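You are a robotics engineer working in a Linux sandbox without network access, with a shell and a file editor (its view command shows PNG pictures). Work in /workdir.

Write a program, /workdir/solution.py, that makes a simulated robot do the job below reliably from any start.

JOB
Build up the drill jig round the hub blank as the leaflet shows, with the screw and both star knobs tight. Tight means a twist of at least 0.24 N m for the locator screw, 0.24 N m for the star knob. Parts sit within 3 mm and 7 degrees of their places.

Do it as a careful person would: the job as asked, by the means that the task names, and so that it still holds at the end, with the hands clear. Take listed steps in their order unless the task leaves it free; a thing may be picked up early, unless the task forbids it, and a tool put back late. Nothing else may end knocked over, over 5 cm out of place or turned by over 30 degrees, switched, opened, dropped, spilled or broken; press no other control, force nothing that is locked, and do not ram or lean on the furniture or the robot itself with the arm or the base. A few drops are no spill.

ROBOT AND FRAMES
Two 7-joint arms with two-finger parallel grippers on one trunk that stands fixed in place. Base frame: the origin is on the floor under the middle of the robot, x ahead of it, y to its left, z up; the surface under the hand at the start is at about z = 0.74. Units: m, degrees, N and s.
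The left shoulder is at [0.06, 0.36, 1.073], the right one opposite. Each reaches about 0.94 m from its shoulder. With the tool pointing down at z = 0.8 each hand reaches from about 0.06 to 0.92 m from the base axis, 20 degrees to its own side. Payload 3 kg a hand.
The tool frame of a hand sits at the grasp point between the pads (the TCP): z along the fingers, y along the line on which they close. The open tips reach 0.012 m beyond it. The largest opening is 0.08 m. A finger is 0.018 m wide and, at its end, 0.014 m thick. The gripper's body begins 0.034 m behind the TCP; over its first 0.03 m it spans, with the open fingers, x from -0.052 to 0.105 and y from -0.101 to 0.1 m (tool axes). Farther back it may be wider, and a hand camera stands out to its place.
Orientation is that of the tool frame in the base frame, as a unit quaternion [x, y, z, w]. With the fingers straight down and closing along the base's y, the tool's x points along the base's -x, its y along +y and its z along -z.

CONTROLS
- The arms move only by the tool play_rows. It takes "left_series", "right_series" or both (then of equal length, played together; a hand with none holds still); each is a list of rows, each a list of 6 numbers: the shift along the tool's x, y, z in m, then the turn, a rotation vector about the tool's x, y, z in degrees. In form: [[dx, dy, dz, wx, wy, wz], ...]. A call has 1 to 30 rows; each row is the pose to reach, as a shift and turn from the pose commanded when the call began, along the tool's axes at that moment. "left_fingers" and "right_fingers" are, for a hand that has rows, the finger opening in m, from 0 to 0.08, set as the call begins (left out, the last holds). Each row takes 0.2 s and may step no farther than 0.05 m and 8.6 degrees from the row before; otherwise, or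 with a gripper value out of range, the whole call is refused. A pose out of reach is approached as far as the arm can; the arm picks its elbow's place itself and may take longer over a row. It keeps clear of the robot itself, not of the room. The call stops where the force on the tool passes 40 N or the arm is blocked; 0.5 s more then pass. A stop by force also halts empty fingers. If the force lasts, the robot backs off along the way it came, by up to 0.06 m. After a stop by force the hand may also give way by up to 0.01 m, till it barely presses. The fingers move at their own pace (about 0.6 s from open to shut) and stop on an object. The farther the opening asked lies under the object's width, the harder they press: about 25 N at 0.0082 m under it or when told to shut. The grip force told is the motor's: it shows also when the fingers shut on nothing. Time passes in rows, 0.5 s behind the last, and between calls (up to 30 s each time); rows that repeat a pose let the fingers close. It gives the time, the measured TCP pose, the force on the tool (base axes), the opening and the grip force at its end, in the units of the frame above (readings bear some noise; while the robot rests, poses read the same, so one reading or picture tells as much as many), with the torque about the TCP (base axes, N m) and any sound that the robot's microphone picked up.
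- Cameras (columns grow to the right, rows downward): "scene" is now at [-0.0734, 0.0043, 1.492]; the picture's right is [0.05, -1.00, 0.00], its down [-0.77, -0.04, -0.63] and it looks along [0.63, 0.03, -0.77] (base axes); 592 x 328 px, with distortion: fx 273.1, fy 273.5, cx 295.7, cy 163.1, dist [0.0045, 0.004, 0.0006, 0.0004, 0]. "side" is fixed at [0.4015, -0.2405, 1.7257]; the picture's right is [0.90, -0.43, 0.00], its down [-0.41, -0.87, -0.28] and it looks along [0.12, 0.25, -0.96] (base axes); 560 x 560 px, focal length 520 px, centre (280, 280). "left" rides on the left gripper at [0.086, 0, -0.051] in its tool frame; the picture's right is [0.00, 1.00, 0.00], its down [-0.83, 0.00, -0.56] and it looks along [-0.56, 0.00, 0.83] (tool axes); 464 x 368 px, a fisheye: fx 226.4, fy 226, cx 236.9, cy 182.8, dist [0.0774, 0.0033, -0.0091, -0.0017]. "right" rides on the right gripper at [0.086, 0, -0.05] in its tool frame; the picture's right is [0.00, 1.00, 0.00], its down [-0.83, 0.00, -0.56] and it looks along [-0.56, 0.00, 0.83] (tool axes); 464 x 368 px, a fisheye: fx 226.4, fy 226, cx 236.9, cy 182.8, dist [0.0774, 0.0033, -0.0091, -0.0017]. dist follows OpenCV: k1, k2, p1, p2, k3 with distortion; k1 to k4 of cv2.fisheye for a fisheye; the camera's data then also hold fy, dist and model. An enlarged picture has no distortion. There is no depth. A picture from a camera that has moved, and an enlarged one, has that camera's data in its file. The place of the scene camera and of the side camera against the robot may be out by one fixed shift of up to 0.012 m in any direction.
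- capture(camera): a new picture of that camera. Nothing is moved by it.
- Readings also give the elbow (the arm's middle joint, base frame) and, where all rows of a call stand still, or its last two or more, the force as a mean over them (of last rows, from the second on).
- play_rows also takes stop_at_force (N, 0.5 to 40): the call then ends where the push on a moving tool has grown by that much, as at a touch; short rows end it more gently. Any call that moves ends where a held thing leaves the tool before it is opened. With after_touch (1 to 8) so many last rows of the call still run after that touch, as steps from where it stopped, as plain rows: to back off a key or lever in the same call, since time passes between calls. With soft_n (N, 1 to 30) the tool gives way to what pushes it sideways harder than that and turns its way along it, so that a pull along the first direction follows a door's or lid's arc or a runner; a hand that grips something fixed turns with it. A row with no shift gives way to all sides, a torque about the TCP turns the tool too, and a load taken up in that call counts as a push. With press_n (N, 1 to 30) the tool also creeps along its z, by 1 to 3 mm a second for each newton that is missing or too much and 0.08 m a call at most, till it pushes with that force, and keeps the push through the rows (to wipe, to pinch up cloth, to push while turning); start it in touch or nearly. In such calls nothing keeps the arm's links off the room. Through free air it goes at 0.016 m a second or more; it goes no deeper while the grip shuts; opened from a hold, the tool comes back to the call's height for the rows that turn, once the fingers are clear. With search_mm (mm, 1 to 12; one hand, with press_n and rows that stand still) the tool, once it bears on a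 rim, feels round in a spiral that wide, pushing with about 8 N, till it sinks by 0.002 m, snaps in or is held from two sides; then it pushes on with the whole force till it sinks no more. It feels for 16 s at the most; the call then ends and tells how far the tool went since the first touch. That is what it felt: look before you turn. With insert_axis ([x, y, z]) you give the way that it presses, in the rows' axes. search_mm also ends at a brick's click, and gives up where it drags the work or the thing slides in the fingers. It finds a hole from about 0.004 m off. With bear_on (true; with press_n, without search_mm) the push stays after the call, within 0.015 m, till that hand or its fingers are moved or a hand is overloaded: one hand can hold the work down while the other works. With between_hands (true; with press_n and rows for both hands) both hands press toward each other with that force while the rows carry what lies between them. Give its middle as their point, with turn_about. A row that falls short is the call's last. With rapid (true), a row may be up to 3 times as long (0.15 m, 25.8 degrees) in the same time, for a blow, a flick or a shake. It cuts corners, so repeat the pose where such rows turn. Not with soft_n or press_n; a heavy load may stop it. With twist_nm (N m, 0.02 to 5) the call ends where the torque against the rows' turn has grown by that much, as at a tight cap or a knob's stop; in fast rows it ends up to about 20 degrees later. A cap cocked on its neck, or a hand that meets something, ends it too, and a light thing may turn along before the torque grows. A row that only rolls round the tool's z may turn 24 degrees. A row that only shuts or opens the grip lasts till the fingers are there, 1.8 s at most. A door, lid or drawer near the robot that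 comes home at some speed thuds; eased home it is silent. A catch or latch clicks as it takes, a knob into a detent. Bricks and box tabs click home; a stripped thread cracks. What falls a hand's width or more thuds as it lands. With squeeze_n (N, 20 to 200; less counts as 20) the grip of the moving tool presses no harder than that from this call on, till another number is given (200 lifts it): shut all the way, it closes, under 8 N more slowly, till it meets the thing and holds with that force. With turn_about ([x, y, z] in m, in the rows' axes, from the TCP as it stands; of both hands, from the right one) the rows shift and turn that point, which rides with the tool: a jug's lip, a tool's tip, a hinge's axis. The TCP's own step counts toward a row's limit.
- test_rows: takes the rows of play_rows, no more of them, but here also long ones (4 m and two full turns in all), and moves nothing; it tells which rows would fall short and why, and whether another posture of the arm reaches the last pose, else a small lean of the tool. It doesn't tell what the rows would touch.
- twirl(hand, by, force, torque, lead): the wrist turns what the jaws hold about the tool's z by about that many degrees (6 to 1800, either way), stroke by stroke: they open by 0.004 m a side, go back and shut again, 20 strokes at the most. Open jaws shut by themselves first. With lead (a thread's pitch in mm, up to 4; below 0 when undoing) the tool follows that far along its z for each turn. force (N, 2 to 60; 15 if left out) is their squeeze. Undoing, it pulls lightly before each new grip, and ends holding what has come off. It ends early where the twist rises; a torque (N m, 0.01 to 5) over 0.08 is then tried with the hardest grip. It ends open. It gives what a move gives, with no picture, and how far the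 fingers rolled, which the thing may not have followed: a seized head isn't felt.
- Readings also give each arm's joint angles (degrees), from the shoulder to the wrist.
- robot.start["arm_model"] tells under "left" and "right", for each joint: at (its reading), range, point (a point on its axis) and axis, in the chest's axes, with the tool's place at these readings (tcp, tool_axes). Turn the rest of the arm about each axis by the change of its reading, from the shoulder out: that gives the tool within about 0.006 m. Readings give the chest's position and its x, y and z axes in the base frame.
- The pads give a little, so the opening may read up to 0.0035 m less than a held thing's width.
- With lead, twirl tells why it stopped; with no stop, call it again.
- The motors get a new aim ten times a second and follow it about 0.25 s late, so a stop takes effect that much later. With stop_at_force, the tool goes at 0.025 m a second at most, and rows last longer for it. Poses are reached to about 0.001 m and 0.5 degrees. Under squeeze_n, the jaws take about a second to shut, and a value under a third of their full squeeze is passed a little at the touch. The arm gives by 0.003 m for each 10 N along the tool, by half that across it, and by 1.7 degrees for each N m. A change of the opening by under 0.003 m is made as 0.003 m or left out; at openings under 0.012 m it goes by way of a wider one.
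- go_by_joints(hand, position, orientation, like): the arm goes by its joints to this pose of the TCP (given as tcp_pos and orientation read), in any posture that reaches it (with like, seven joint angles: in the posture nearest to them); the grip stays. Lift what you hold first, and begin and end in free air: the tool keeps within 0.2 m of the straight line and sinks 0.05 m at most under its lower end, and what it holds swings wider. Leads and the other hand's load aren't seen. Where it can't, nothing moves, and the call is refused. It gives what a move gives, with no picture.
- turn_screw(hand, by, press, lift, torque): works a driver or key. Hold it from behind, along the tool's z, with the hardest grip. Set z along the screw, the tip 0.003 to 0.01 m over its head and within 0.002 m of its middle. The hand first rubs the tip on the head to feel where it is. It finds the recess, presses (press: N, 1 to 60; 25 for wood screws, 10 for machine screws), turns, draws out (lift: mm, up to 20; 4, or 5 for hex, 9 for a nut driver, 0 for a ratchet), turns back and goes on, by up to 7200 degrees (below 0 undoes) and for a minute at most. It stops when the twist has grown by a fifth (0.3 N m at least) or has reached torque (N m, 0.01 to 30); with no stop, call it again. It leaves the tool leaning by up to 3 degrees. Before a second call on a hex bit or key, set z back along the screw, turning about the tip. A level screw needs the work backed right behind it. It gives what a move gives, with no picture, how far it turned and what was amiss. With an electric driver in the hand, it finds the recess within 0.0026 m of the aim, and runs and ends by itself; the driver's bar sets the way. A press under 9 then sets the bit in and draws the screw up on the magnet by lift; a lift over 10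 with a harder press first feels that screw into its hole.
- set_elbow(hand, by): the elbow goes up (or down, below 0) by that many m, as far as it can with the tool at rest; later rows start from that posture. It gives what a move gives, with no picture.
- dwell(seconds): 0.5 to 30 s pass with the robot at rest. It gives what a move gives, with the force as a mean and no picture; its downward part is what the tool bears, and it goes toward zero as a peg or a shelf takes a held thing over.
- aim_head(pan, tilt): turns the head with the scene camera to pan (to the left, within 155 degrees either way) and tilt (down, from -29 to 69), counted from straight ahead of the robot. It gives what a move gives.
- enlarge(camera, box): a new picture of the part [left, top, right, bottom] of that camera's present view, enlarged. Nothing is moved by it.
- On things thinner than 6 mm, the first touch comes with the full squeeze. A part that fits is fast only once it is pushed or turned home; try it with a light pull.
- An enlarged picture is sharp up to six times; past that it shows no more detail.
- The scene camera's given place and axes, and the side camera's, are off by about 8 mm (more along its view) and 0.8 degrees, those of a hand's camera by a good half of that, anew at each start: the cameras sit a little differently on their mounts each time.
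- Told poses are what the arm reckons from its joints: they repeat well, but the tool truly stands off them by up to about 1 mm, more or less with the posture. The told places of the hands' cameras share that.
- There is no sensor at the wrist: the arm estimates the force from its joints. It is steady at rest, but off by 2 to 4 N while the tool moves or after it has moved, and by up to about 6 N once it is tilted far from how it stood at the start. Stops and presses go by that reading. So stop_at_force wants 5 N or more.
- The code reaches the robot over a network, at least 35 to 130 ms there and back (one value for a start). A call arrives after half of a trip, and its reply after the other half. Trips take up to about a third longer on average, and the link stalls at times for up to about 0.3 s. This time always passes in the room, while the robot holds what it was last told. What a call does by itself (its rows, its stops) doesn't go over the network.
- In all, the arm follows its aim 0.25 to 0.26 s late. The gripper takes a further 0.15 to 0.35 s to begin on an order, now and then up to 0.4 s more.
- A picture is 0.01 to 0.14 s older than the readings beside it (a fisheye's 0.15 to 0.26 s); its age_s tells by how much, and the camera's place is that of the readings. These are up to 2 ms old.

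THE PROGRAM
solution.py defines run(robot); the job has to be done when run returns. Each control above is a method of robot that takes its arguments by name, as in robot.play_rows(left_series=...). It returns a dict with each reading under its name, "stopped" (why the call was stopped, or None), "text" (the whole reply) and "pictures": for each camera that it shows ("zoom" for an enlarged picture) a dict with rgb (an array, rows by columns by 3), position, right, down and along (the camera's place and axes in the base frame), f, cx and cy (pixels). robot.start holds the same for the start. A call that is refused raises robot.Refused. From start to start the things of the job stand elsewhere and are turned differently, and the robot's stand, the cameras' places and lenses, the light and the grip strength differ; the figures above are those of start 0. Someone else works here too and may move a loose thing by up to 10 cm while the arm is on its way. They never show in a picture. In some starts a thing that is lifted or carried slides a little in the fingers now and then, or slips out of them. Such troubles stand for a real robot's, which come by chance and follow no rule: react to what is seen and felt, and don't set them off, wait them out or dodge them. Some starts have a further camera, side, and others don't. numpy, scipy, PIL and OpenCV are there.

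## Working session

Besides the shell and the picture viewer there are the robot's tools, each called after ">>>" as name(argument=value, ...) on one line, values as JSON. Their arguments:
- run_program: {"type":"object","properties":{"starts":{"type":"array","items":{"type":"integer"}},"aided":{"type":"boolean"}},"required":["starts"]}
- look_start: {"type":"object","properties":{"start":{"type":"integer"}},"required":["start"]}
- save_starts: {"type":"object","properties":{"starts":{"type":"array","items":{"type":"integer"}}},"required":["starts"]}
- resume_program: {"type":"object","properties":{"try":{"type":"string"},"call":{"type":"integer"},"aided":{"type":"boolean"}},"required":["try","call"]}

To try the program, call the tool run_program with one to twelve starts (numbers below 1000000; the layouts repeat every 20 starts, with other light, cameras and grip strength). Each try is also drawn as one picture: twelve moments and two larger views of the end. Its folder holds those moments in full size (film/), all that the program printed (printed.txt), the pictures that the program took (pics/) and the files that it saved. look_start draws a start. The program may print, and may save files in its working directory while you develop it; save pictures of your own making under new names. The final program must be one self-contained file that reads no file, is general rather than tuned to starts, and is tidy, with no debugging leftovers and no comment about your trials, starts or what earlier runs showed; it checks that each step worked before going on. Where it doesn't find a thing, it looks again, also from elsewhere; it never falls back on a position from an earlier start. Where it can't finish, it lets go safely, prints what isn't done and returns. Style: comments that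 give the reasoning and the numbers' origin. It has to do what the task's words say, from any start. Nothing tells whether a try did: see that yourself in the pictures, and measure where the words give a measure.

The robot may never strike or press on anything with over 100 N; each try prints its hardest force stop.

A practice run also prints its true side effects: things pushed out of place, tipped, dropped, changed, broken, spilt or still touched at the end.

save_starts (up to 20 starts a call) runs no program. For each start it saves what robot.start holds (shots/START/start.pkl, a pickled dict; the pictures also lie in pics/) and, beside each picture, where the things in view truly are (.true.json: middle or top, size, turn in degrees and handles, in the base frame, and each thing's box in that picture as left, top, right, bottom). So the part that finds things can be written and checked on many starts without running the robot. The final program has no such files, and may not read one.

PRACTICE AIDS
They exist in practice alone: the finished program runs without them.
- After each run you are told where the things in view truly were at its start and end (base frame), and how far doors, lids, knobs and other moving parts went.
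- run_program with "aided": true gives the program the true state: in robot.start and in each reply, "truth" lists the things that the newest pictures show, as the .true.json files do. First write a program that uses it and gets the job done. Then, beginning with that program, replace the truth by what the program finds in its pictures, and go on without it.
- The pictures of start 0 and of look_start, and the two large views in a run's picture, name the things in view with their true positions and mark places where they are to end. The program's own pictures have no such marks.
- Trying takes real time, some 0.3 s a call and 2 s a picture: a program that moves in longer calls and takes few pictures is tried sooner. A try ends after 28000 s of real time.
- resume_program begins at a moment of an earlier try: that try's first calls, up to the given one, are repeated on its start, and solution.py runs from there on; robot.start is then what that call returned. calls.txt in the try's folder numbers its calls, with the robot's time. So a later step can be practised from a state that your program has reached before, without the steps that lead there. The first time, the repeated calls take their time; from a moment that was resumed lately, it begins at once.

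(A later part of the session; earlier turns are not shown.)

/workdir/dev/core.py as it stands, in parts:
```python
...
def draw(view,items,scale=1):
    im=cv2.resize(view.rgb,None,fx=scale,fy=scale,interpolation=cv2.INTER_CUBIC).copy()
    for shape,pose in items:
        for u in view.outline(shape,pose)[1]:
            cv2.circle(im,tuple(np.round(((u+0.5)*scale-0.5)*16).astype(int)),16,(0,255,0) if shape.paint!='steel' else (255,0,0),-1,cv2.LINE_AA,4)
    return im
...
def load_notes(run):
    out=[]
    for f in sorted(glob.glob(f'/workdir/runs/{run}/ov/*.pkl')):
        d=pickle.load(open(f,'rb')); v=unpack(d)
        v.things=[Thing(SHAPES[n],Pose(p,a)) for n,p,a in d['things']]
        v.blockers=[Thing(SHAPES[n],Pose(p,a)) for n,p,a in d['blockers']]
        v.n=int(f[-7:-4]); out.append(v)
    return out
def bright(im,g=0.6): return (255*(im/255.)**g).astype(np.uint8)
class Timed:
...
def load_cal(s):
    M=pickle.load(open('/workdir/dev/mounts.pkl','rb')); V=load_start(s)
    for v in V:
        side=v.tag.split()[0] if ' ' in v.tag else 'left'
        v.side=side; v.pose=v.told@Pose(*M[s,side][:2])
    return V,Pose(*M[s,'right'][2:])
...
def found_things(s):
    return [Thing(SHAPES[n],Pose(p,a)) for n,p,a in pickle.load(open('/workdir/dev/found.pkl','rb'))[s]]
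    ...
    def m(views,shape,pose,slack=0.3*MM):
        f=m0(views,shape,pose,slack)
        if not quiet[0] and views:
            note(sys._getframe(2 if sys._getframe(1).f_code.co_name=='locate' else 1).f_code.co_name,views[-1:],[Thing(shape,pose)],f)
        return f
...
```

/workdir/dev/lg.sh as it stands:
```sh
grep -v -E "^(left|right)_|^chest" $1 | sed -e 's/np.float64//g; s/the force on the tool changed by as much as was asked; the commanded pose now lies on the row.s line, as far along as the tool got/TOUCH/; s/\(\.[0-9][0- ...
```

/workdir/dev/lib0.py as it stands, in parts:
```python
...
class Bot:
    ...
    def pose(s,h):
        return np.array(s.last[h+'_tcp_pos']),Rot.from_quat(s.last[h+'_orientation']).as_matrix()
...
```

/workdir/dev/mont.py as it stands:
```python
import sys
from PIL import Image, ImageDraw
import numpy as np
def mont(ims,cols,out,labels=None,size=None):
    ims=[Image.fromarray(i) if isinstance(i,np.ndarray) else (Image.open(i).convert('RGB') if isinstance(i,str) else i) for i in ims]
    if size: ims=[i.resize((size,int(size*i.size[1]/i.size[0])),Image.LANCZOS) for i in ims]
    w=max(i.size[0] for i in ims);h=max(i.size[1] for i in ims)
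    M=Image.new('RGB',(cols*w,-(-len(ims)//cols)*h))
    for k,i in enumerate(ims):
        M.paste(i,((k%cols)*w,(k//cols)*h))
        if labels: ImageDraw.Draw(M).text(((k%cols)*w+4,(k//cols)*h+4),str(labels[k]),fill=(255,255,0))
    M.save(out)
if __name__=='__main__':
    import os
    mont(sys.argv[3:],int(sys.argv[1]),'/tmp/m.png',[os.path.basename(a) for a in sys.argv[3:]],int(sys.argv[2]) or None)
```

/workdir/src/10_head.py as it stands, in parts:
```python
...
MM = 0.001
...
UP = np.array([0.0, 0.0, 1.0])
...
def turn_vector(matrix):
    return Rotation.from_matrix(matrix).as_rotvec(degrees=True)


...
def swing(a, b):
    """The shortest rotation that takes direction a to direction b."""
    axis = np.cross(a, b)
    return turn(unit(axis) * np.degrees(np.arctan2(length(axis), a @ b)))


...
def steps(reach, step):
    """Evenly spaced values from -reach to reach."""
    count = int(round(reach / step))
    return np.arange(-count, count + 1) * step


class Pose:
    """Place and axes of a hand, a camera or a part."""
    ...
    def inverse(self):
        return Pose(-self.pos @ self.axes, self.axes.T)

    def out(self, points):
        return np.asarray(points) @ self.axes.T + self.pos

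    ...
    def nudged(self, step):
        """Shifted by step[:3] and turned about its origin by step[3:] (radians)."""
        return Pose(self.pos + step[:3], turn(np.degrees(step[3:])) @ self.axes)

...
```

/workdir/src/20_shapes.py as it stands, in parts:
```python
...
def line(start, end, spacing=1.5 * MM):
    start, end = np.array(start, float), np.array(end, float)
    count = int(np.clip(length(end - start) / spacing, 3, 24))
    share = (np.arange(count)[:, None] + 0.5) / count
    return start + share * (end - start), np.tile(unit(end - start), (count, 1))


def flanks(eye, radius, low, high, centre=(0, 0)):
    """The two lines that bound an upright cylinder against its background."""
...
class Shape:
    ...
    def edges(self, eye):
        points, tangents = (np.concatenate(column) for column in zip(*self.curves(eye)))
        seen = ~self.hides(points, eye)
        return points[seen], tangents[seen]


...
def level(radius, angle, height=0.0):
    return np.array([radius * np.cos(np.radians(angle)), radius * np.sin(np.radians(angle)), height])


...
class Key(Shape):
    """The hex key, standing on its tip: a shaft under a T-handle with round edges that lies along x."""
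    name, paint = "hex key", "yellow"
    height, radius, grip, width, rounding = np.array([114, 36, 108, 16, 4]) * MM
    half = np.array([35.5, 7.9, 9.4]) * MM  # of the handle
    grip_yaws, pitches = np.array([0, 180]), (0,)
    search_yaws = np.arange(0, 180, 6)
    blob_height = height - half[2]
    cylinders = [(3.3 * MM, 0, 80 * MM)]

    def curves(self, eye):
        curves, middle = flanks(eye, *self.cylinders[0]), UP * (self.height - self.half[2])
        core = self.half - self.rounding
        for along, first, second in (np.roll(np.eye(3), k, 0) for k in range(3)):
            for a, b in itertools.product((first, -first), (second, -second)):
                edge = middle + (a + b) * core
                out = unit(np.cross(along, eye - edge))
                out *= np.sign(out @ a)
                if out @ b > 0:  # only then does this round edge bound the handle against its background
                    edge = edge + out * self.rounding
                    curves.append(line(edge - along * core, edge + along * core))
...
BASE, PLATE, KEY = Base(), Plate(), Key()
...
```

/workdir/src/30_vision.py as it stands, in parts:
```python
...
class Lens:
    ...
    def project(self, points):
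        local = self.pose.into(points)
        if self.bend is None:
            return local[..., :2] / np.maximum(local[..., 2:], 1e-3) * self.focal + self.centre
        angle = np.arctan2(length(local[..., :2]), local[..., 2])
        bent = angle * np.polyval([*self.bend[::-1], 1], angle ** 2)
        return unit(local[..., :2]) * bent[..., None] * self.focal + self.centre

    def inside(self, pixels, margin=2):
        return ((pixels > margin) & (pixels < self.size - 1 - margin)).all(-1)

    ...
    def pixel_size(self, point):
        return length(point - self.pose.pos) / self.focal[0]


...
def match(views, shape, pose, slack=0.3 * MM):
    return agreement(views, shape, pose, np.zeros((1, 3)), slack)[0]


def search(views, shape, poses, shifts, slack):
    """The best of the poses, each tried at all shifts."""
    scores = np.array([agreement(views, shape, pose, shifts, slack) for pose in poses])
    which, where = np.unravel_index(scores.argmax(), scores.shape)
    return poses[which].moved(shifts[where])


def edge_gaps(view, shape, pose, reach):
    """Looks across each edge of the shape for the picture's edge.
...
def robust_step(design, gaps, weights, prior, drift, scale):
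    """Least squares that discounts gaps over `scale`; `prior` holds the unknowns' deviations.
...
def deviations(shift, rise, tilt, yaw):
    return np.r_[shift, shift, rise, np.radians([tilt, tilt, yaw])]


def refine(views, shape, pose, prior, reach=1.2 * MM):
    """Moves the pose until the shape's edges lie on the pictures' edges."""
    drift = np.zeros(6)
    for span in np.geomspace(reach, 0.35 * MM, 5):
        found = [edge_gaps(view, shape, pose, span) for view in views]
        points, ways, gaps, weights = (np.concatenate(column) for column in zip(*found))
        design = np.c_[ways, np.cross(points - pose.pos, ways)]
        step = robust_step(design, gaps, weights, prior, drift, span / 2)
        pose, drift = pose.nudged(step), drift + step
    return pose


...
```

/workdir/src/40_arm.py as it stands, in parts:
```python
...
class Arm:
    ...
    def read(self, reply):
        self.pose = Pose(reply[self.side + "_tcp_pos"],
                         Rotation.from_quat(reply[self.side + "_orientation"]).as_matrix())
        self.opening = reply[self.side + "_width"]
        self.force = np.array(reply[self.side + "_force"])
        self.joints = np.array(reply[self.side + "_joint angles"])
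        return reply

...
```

View /tmp/m.png

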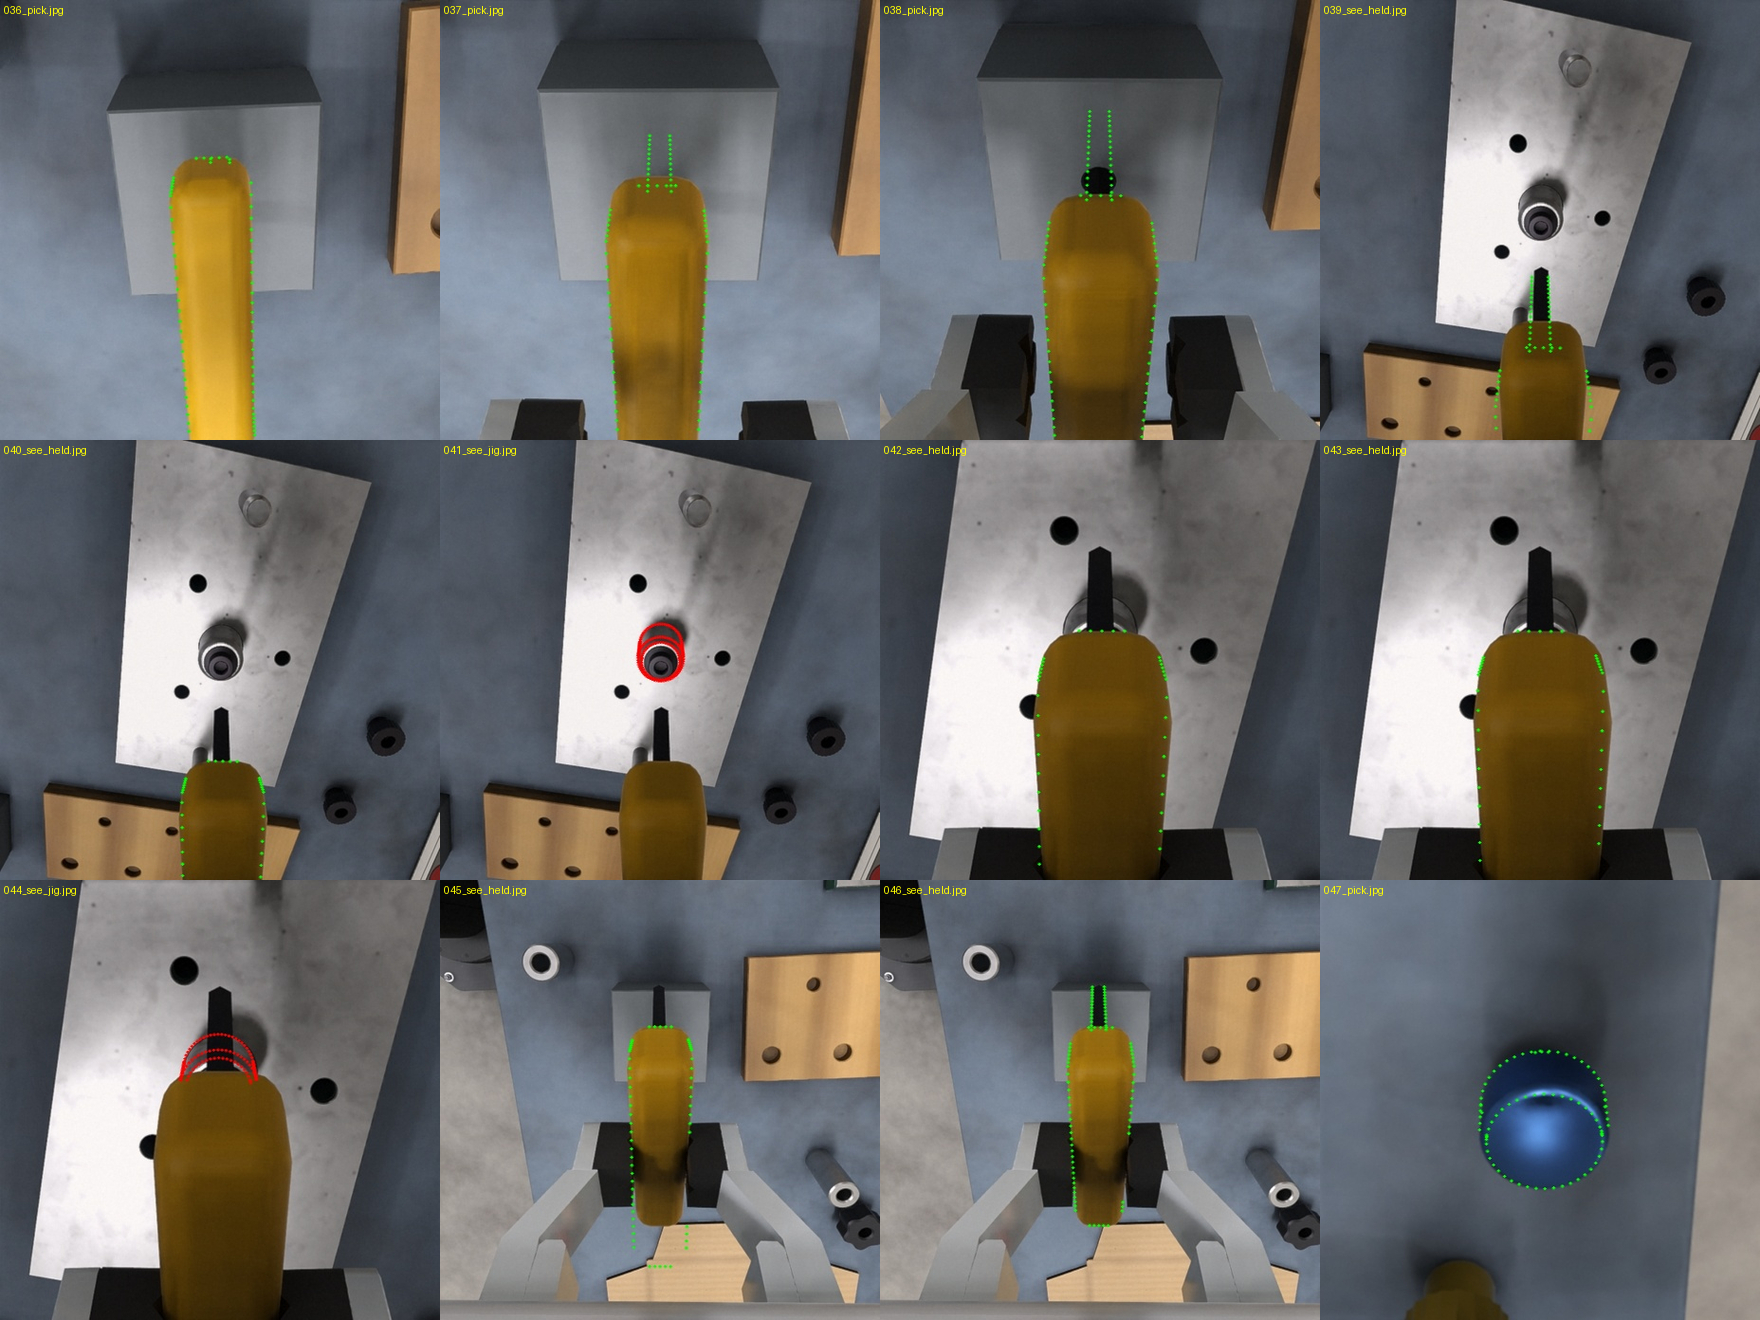

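```bash
cd /workdir && for s in 201 205 216; do echo "## $s"; awk '/turned to/{n++} n==1' runs/010_start$s/log.txt | awk '/^== rest/{exit} 1' | sed -e 's/np.float64//g; s/; the commanded pose is now the measured one//g; s/\(left\|right\) joints allow[^/]*\///; s/\/ stopped.*//' | cut -c1-170; done
```

```text
## 201
   turned to [-0.7481 -0.4048  4.7701]
   [39] see_jig fit 0.76 [([0.6853, 0.0106, 0.7574], (0.3))]
   [40] check_seat fit 0.85 [([0.6852, 0.0101, 0.7495], (0.3))]
   seat [-0.1218 -0.4595  0.4119] 0.2 0.85
   pick left cost 0.0 at [ 0.4745 -0.19    0.7403] yaw -99 pitch 0
   [41] pick fit 0.76 [([0.474, -0.1894, 0.7403], (81.3))]
   [42] pick fit 0.62 [([0.4739, -0.1902, 0.7385], (81.3))]
   [43] pick fit 0.56 [([0.4737, -0.1903, 0.7389], (81.0))]
   [44] see_held fit 0.64 [([0.6858, 0.0097, 0.8471], (109.2))]
   [45] see_held fit 0.79 [([0.6879, 0.0046, 0.8489], (109.6))]
   held [  0.4527  -0.3392 107.4009] 0.2 0.64 | slid [ -5.0447  -0.1579 105.6269] 3.1 0.79 was [  0.6219   0.     107.4492] 0.0157
   [46] see_jig fit 0.71 [([0.6852, 0.0107, 0.7568], (0.3))]
   [47] see_held fit 0.73 [([0.6858, 0.0099, 0.7994], (110.0))]
   [48] see_held fit 0.87 [([0.688, 0.0048, 0.8005], (110.4))]
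   held [ -5.0696  -0.275  105.6758] 0.1 0.73 | slid [-10.59     0.0273 104.309 ] 3.1 0.87 was [ -5.0447  -0.1579 105.6269] 0.0157
   [49] see_jig fit 0.69 [([0.6852, 0.0107, 0.7573], (0.3))]
   >> turn_screw 437.5 the bit has left its recess | turned: 428.0 
   key [  2.9031  12.0955 -35.7864] [-0.04, -0.11, 0.02] 174.2078369754835
   [50] see_held fit 0.74 [([0.4731, -0.189, 0.7947], (81.4))]
   [51] see_held fit 0.84 [([0.4751, -0.1781, 0.7929], (80.8))]
   held [-10.7321   0.327  104.2317] 0.4 0.74 | slid [  0.1195   0.6174 107.1191] 6.2 0.84 was [-10.59     0.0273 104.309 ] 0.0157
   down [ 0.3492 -0.7819 38.0602] [-0.7  1.3  1.2]
   >> play_rows 467.7 None |  the left tool went since the first touch: [-0.0026, 0.0006, -0.0028]
   searched [-2.4508  0.2181 35.1602] [-0.5 -1.   7. ]
   >> play_rows 479.7 stopped in row 2 (left hand): it sank and bears again, or is held from two sides |  the left tool went since the first touch: [-0.0022, 0.0122, -0.0
   searched [ -4.3508  12.1181 -11.7398] [-2.8  0.4  0.4]
## 205
   turned to [-0.2061  0.0506  3.3027]
   [34] see_jig fit 0.59 [([0.6347, 0.01, 0.7564], (0.2))]
   [35] check_seat fit 0.57 [([0.6357, 0.0105, 0.7479], (0.2))]
   seat [ 0.9686  0.4991 -0.1435] 0.2 0.57
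   pick left cost 0.1 at [ 0.4545 -0.1856  0.7401] yaw -91 pitch 0
   [36] pick fit 0.72 [([0.456, -0.1856, 0.7401], (90.4))]
   [37] pick fit 0.56 [([0.4554, -0.186, 0.7389], (90.1))]
   [38] pick fit 0.47 [([0.4554, -0.1872, 0.7385], (89.8))]
   [39] see_held fit 0.71 [([0.6346, 0.0101, 0.846], (99.5))]
   [40] see_held fit 0.85 [([0.637, -0.0009, 0.8485], (99.9))]
   held [ -0.2243  -0.3391 107.0099] 0.4 0.71 | slid [-11.4595   0.104  104.4929] 6.0 0.85 was [ -0.2133   0.     106.9485] 0.0154
   [41] see_jig fit 0.75 [([0.6354, 0.0099, 0.757], (0.2))]
   [42] see_held fit 0.90 [([0.636, 0.01, 0.7996], (100.7))]
   [43] see_held fit 0.89 [([0.636, 0.0099, 0.7991], (100.6))]
   held [-11.4007   0.2172 104.6225] 0.2 0.9 | slid [-11.5684   0.2325 105.0481] 0.3 0.89 was [-11.4595   0.104  104.4929] 0.0154
   [44] see_jig fit 0.74 [([0.6354, 0.0097, 0.7567], (0.2))]
   >> turn_screw 467.9 None | turned: 344.0
   key [  0.4051  15.6047 -29.8134] [0.03, -0.08, 0.05] 176.89778954299615
   >> turn_screw 494.8 it turns freely and follows no thread | turned: 545.0 
   key [  4.6051  20.2047 -30.0134] [0.0, 0.05, -0.06] 175.69105006323318
   [45] see_held fit 0.71 [([0.4546, -0.1858, 0.7953], (90.8))]
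   [46] see_held fit 0.83 [([0.455, -0.1747, 0.794], (90.2))]
   held [-11.4548   0.0521 104.5905] 0.5 0.71 | slid [ -0.6316   0.5516 107.0683] 5.8 0.83 was [-11.4007   0.2172 104.6225] 0.0154
   down [ 0.3418 -0.0574 37.9467] [1.7 1.2 3.7]
   >> play_rows 527.0 None |  the left tool went since the first touch: [0.0014, 0.0026, -0.0001]
   searched [ 1.8418  2.6426 37.5467] [-2.2  0.4  9.6]
   >> play_rows 543.8 None |  the left tool went since the first touch: [-0.0014, 0.0021, 0.0]
   searched [ 0.5418  4.6426 37.5467] [-0.5 -1.1  6.4]
## 216
   turned to [-1.1641 -0.3044  2.7614]
   [34] see_jig fit 0.72 [([0.5835, 0.1099, 0.7557], (0.2))]
   [35] check_seat fit 0.89 [([0.583, 0.1098, 0.7469], (0.2))]
   seat [-0.5266 -0.0632 -0.4294] 0.7 0.89
   pick left cost 0.2 at [ 0.3841 -0.0892  0.741 ] yaw -112 pitch 0
   [36] pick fit 0.69 [([0.3821, -0.0932, 0.741], (69.0))]
   [37] pick fit 0.65 [([0.3835, -0.0906, 0.7378], (69.2))]
   [38] pick fit 0.60 [([0.3836, -0.0901, 0.7385], (69.3))]
   [39] see_held fit 0.69 [([0.5837, 0.1098, 0.8446], (110.6))]
   [40] see_held fit 0.89 [([0.5855, 0.1043, 0.845], (109.9))]
   held [ -0.4046   0.2502 108.3477] 0.2 0.69 | slid [ -6.2078  -0.0032 107.889 ] 3.1 0.89 was [ -0.4872   0.     108.186 ] 0.0154
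   [41] see_jig fit 0.65 [([0.5836, 0.109, 0.7529], (0.2))]
   [42] see_held fit 0.85 [([0.5835, 0.1081, 0.7949], (110.0))]
   [43] see_held fit 0.84 [([0.5875, 0.0977, 0.7973], (110.0))]
   held [ -6.282   -0.286  107.8002] 0.3 0.85 | slid [-17.3012  -0.1591 104.9158] 6.2 0.84 was [ -6.2078  -0.0032 107.889 ] 0.0154
   [44] see_jig fit 0.71 [([0.5843, 0.1106, 0.7554], (0.2))]
   >> turn_screw 360.2 the bit has found no recess | turned: 0.0 
   key [ 1.7786 -0.9729 -4.5803] [0.13, 0.16, -0.1] 176.02538854289816
   [45] see_held fit 0.78 [([0.3836, -0.0905, 0.7941], (69.5))]
   [46] see_held fit 0.87 [([0.3857, -0.0852, 0.794], (69.9))]
   held [ -6.4133  -0.269  107.7294] 0.0 0.78 | slid [ -0.7398  -0.1021 108.0975] 2.8 0.87 was [ -6.282   -0.286  107.8002] 0.0154
   down [-0.4324 -0.4779 36.2748] [ 1.4 -1.   1.2]
   >> play_rows 390.0 None |  the left tool went since the first touch: [0.0024, 0.0003, 0.0]
   searched [ 1.7676  0.0221 36.2748] [0.8 1.3 6.1]
   >> play_rows 406.7 None |  the left tool went since the first touch: [0.0028, -0.0013, -0.0001]
   searched [ 4.5676 -1.1779 36.0748] [0.5 1.  5.1]
```

```bash
cd /workdir && cat > /tmp/a.py <<'E'
exec(open('/workdir/dev/core.py').read())
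ims=[]
for run,n in (('010_start200',45),('010_start201',50),('010_start205',45),('010_start216',45),('010_start205',42),('010_start216',42)):
    N=[v for v in load_notes(run) if v.n==n][0]
    ims.append(bright(N.rgb))
V,jig=load_cal(0); K=[t for t in found_things(0) if t.shape is KEY][0]
for v in V:
    u=v.project(K.pose.out(UP*0.09))
    if v.inside(u,50) and len(ims)<12:
        u=u.astype(int); r=int(0.06/v.pixel_size(K.pose.out(UP*0.09))); ims.append(cv2.resize(cv2.getRectSubPix(v.rgb,(2*r,2*r),tuple(map(float,u))),(464,464),interpolation=cv2.INTER_CUBIC))
mont(ims,4,'/tmp/m.png',None,440)
E
python3 /tmp/a.py
```

```text
(no output)
```

View /tmp/m.png

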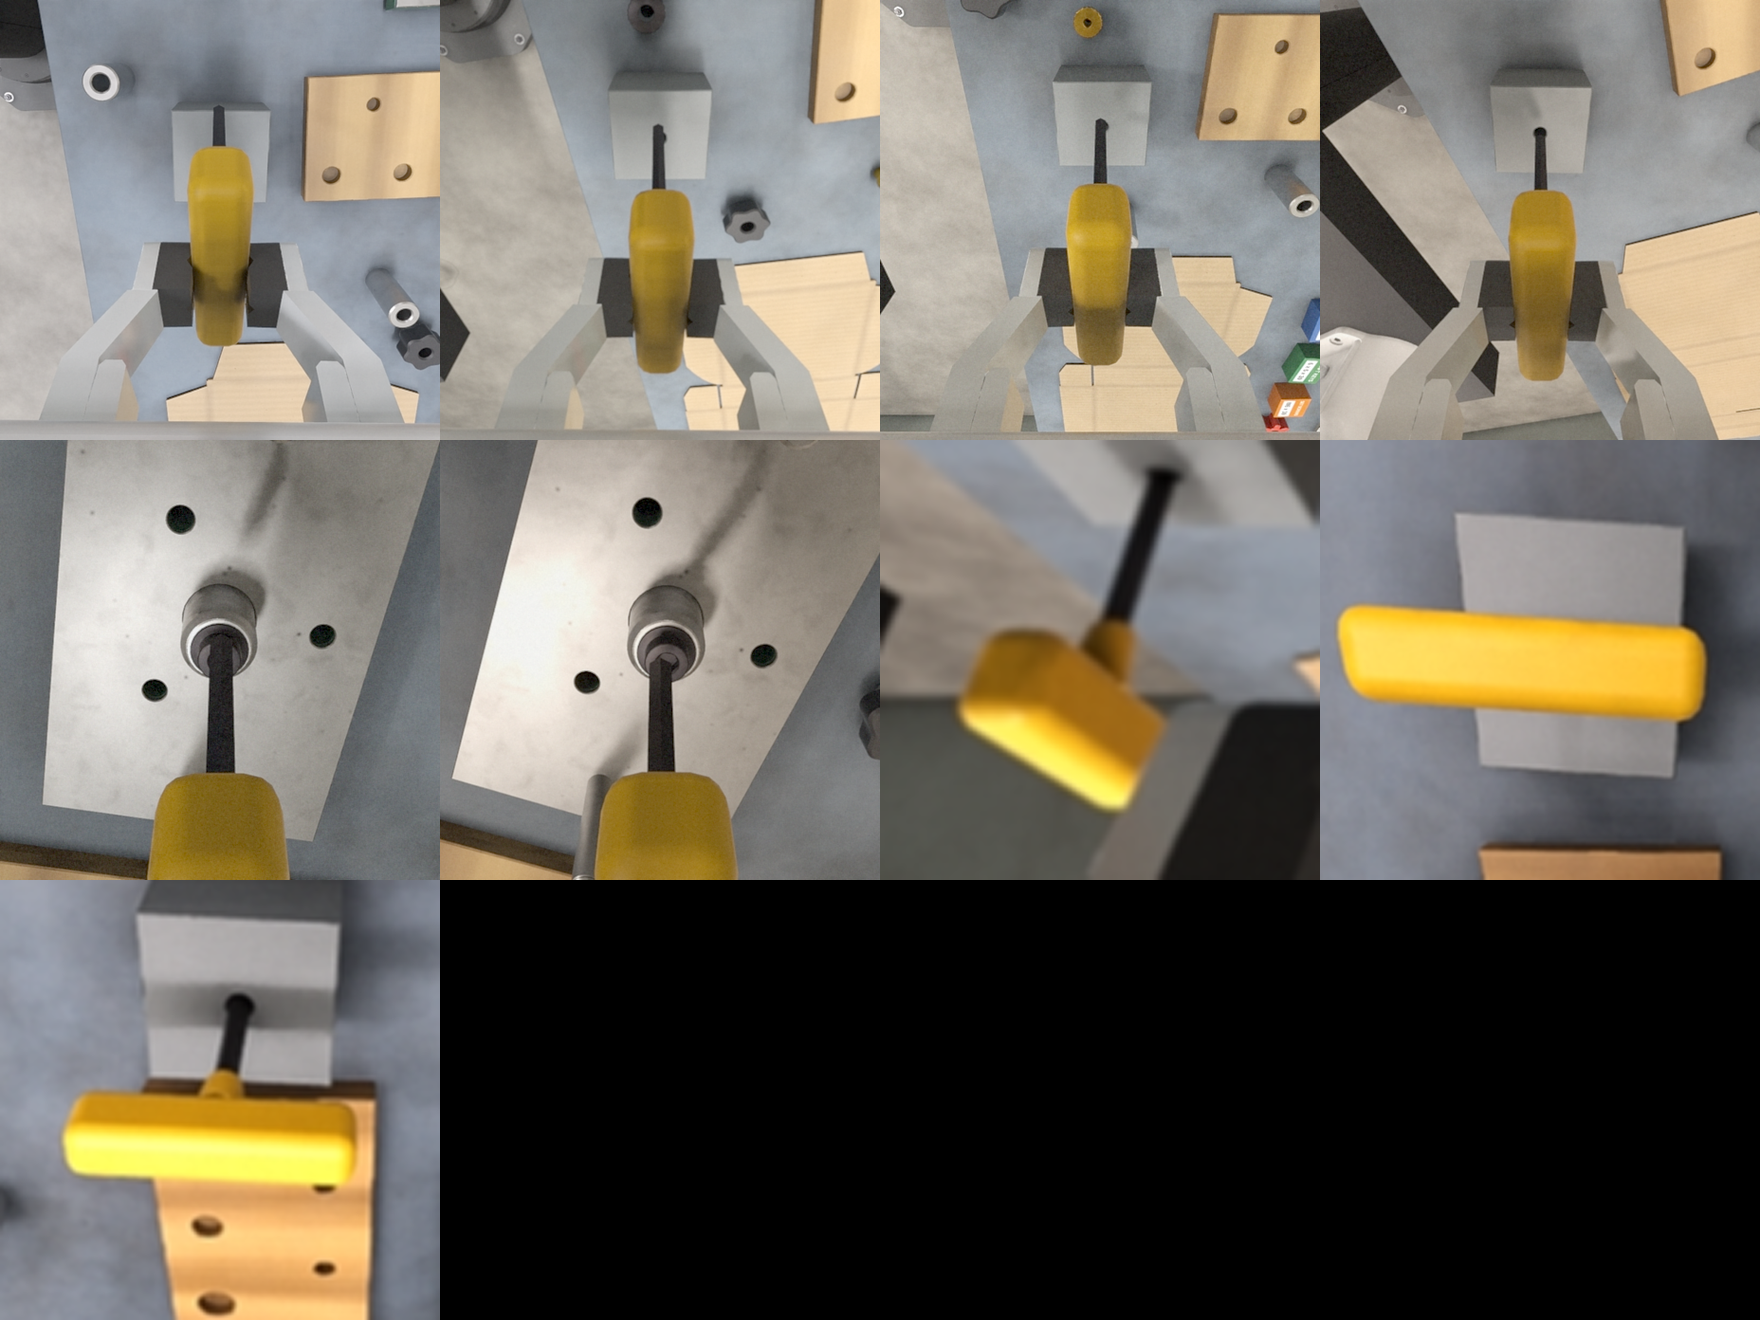

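```bash
cd /workdir && python3 - <<'E'
s=open('/workdir/src/20_shapes.py').read()
s=s.replace('''    cylinders = [(3.3 * MM, 0, 80 * MM)]

    def curves(self, eye):
        curves, middle = flanks(eye, *self.cylinders[0]), UP * (self.height - self.half[2])
''','''    tip = 2 * MM  # its height when the key stands in its block

    def curves(self, eye):
        curves = flanks(eye, 3.1 * MM, self.tip, 80 * MM)
        for angle in range(0, 360, 60):  # the sides of the six-sided tip that face the camera
            if level(1, angle + 30) @ eye > 0:
                curves.append(line(*(level(3.46 * MM, a, self.tip) for a in (angle, angle + 60)), 0.3 * MM))
        middle = UP * (self.height - self.half[2])
''')
open('/workdir/src/20_shapes.py','w').write(s)
s=open('/workdir/src/30_vision.py').read()
s=s.replace('''def refine(views, shape, pose, prior, reach=1.2 * MM):
    """Moves the pose until the shape's edges lie on the pictures' edges."""
    drift = np.zeros(6)
    for span in np.geomspace(reach, 0.35 * MM, 5):
        found = [edge_gaps(view, shape, pose, span) for view in views]
        points, ways, gaps, weights = (np.concatenate(column) for column in zip(*found))
        design = np.c_[ways, np.cross(points - pose.pos, ways)]
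        step = robust_step(design, gaps, weights, prior, drift, span / 2)
        pose, drift = pose.nudged(step), drift + step
    return pose
''','''def refine(views, shape, pose, prior, reach=1.2 * MM):
    """Shifts the shape, and turns it about its grip point, until its edges lie on the pictures' edges."""
    drift, pivot = np.zeros(6), Pose(UP * shape.grip)
    for span in np.geomspace(reach, 0.35 * MM, 5):
        found = [edge_gaps(view, shape, pose, span) for view in views]
        points, ways, gaps, weights = (np.concatenate(column) for column in zip(*found))
        design = np.c_[ways, np.cross(points - pose.out(pivot.pos), ways)]
        step = robust_step(design, gaps, weights, prior, drift, span / 2)
        pose, drift = (pose @ pivot).nudged(step) @ pivot.inverse(), drift + step
    return pose
''')
open('/workdir/src/30_vision.py','w').write(s)
E
cat > /tmp/a.py <<'E'
exec(open('/workdir/dev/core.py').read())
D=[]
for run,p,hs in (('010_start200',36,(39,42,45)),('010_start201',41,(44,47,50)),('010_start205',36,(39,42,45)),('010_start216',36,(39,42,45))):
    N={v.n:v for v in load_notes(run)}
    for v in N.values(): v.blockers=[]
    P=[N[p+k] for k in range(3)]; pose=P[2].things[0].pose
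    hold=P[2].tool.inverse()@pose
    D.append((run,P,pose,[N[h] for h in hs],hold))
def evalu(show=False):
    tot=0; ims=[]
    for run,P,pose,H,hold in D:
        p=refine(P,KEY,pose,deviations(2*MM,2*MM,0.01,2)); f=match(P,KEY,p); tot+=f
        hold=P[2].tool.inverse()@p
        if show: print(run,p.pos,round(f,2),hold.pos/MM)
        for v in H:
            q=search([v],KEY,[v.tool@hold],steps(12*MM,0.5*MM)[:,None]*v.tool.axis,0.6*MM)
            q=refine([v],KEY,q,deviations(0.5*MM,2*MM,1.5,1)); f=match([v],KEY,q); tot+=f/2
            h=v.tool.inverse()@q
            if show: print('    ',h.pos/MM,h.out(UP*KEY.grip)/MM,turn_vector(swing(-UP,h.axis)).round(1),round(f,2)); ims.append(draw(v,[(KEY,q)]))
    if show: mont(ims,4,'/tmp/m.png',None,440)
    return tot
def setp(x): KEY.half=np.array(x[:3])*MM; KEY.rounding=x[3]*MM; KEY.tip=x[4]*MM
x=np.array([35.5,7.9,9.4,4,2.]); setp(x); best=evalu(); print(best)
for st in (1,0.5,0.5,0.25):
    for i in range(5):
        for d in (st,-st):
            while True:
                y=x.copy(); y[i]+=d*(0.3 if i==1 else 1); setp(y); e=evalu()
                if e>best+0.003: best,x=e,y
                else: break
    print(x,best)
setp(x); evalu(True)
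E
time python3 /tmp/a.py
```

```text
6.073638587047504
[37.5  7.9  9.4  4.   2. ] 6.493262821832724
[37.5  7.9  9.4  4.   2.5] 6.513073519919621
[37.   7.9  9.4  4.   3. ] 6.577969338958637
[36.75   7.975  9.4    4.     3.   ] 6.635883790418454
010_start200 [ 0.4695 -0.1659  0.738 ] 0.51 [  0.037    0.1626 107.8694]
     [ -1.3064   0.5596 116.2921] [0.0044 0.5673 8.3   ] [ 0.  -0.7  0. ] 0.86
     [ -1.4002   0.9772 116.5856] [-0.2291  0.9041  8.592 ] [-0.  -0.6  0. ] 0.86
     [ -1.1896   0.2861 117.7976] [-0.5579  0.6909  9.8002] [ 0.2 -0.3  0. ] 0.85
010_start201 [ 0.4737 -0.1914  0.7389] 0.45 [ -0.9627  -0.7285 108.0427]
     [ -1.6524   0.4423 105.1773] [-1.6992 -0.3397 -2.8199] [-0.4  0.   0. ] 0.81
     [ -1.6064  -0.0973 111.2261] [-1.5818 -0.5324  3.227 ] [-0.2 -0.   0. ] 0.56
     [ -0.3136   0.3186 107.8827] [-1.7743  0.1304 -0.1073] [-0.1  0.8  0. ] 0.83
010_start205 [ 0.4557 -0.1872  0.7392] 0.41 [ -1.6041  -0.4762 107.6383]
     [ -2.8424   0.0776 107.3043] [-1.7532  0.3841 -0.6898] [ 0.2 -0.6  0. ] 0.89
     [ -1.6016   0.3511 108.0143] [-1.6981  0.2755  0.0144] [-0.   0.1  0. ] 0.65
     [ -2.4084   0.1486 107.947 ] [-1.9249  0.3313 -0.0518] [ 0.1 -0.3  0. ] 0.8
010_start216 [ 0.3831 -0.0915  0.7379] 0.48 [ -1.9018  -0.4506 108.5888]
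     [ -2.9072  -0.1086 109.0177] [-1.7194 -0.2678  1.0244] [-0.1 -0.6  0. ] 0.9
     [ -2.6889  -0.5003 108.5811] [-1.628  -0.2928  0.5865] [ 0.1 -0.6  0. ] 0.82
     [ -2.487   -0.4762 109.1608] [-1.9659 -0.2684  1.1623] [ 0.1 -0.3  0. ] 0.76
real	0m21.316s
user	0m19.226s
sys	0m1.209s
```

View /tmp/m.png

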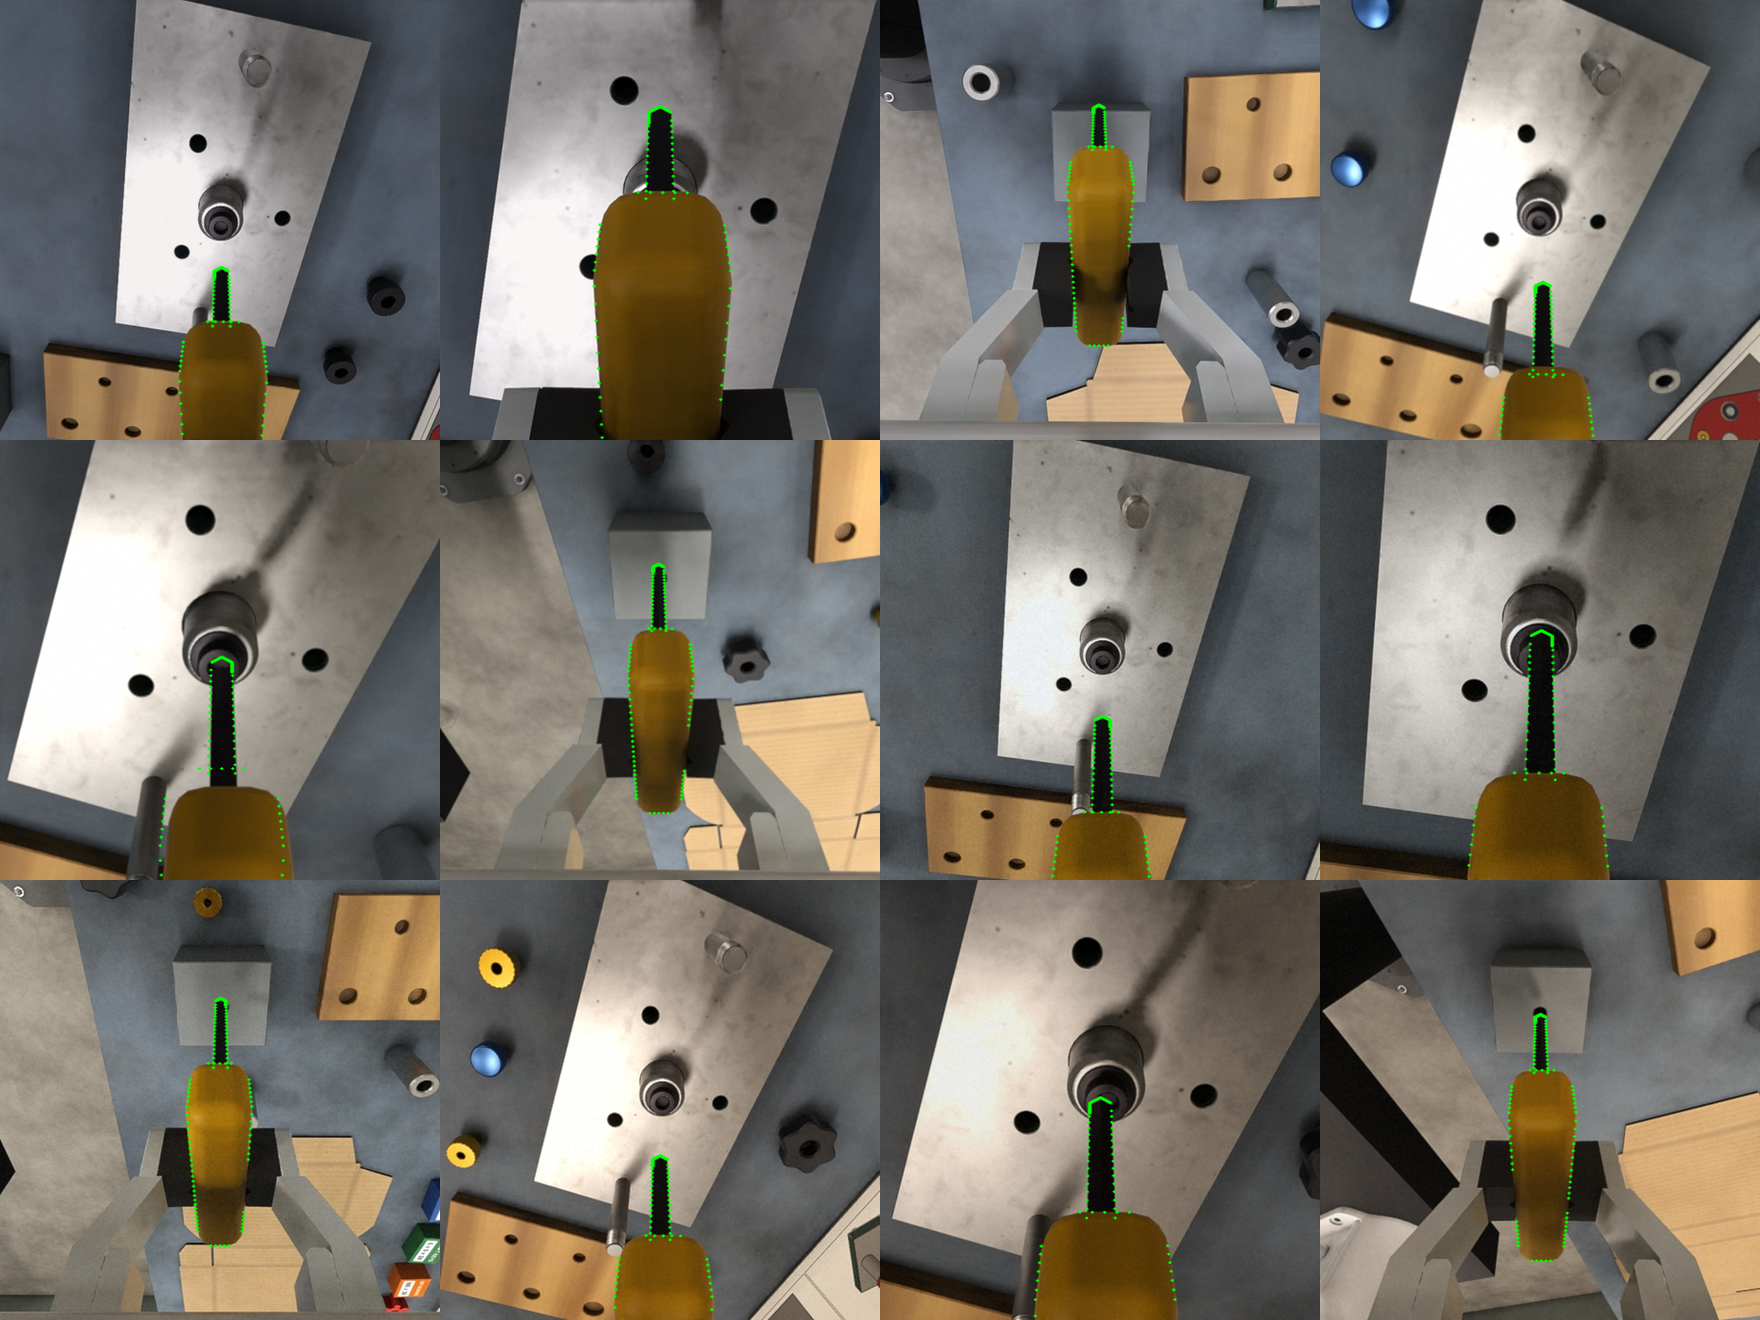

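```bash
cd /workdir && tail -32 runs/010_start216/log.txt | grep -v -E "^  (File|  )" | cut -c1-260; grep -A12 "pitch 20" runs/010_start216/log.txt | tail -13 | cut -c1-200; tail -4 runs/010_start216/calls.txt | cut -c1-900; echo; grep -B6 -A22 "^trouble: the hand met" runs/010_start201/log.txt | sed 's/np.float64//g' | cut -c1-220
```

```text
Refused: the rows must be a list of 1 to 30 entries
real 1632.9914269447327 {'play_rows': [241, 696.9575998783112], 'enlarge': [114, 148.66249799728394], 'twirl': [5, 600.5047659873962], 'turn_screw': [1, 103.60055088996887]}
   pick left cost 9.1 at [0.683  0.1032 0.7391] yaw 0 pitch 20
   [145] pick fit 0.68 [([0.6829, 0.1031, 0.7391], np.float64(-0.9))]
   [146] pick fit 0.28 [([0.6849, 0.1036, 0.7366], np.float64(-1.0))]
trouble: the star knob is not where it was
   identified [('small dri', 0.484, 0.025, 0.739), ('large dri', 0.407, 0.1, 0.738), ('small dri', 0.489, 0.138, 0.739), ('star knob', 0.682, 0.103, 0.742), ('large dri', 0.421, -0.002, 0.74)]
found 5 of 6 loose things
   pick left cost 6.9 at [0.6819 0.1026 0.7423] yaw -181 pitch 10
Traceback (most recent call last):
  File "solution.py", line 1425, in dev_run
    try: body(robot)
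         ~~~~^^^^^^^
  File "solution.py", line 1431, in <lambda>
    dev_run(robot,lambda r:Job(r).build())
358 990.4 s play_rows
359 990.4 s enlarge
360 999.8 s play_rows
361 1001.0 s play_rows

   [172] see_jig fit 0.84 [([0.6845, 0.0098, 0.8026], (0.1))]
   [173] check_seat fit 0.82 [([0.6595, 0.0349, 0.8029], (0.1))]
   seat [-0.2166  0.3774  0.3307] 0.3 0.82
== large drill bush
   pick left cost 0.1 at [ 0.477  -0.1116  0.7403] yaw -90 pitch 0
   [174] pick fit 0.62 [([0.4766, -0.1112, 0.7403], (-0.0))]
trouble: the hand met something on its way to the large drill bush
   pick right cost 0.1 at [ 0.4766 -0.111   0.7406] yaw 80 pitch 0
   [175] pick fit 0.11 [([0.4677, -0.1063, 0.7406], (-0.0))]
trouble: the large drill bush is not where it was
   identified [('small dri', 0.639, -0.266, 0.741), ('small dri', 0.867, -0.243, 0.739), ('large dri', 0.477, -0.113, 0.741)]
found 3 of 4 loose things
   pick right cost 0.1 at [ 0.4765 -0.1125  0.7406] yaw 80 pitch 0
   [176] pick fit 0.08 [([0.4711, -0.1033, 0.7406], (-0.0))]
trouble: the large drill bush is not where it was
   identified [('small dri', 0.639, -0.266, 0.741), ('large dri', 0.477, -0.111, 0.739), ('small dri', 0.867, -0.243, 0.739)]
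found 3 of 4 loose things
   pick right cost 0.1 at [ 0.477  -0.1115  0.739 ] yaw 80 pitch 0
   [177] pick fit 0.10 [([0.4677, -0.1052, 0.739], (-0.0))]
trouble: the large drill bush is not where it was
   identified [('small dri', 0.639, -0.266, 0.741), ('small dri', 0.867, -0.243, 0.74), ('large dri', 0.476, -0.11, 0.742)]
found 3 of 4 loose things
   pick right cost 0.1 at [ 0.4762 -0.1098  0.7421] yaw 80 pitch 0
   [178] pick fit 0.09 [([0.4668, -0.1105, 0.7421], (0.0))]
trouble: the large drill bush is not where it was
Traceback (most recent call last):
  File "solution.py", line 1425, in dev_run
    try: body(robot)
         ~~~~^^^^^^^
```

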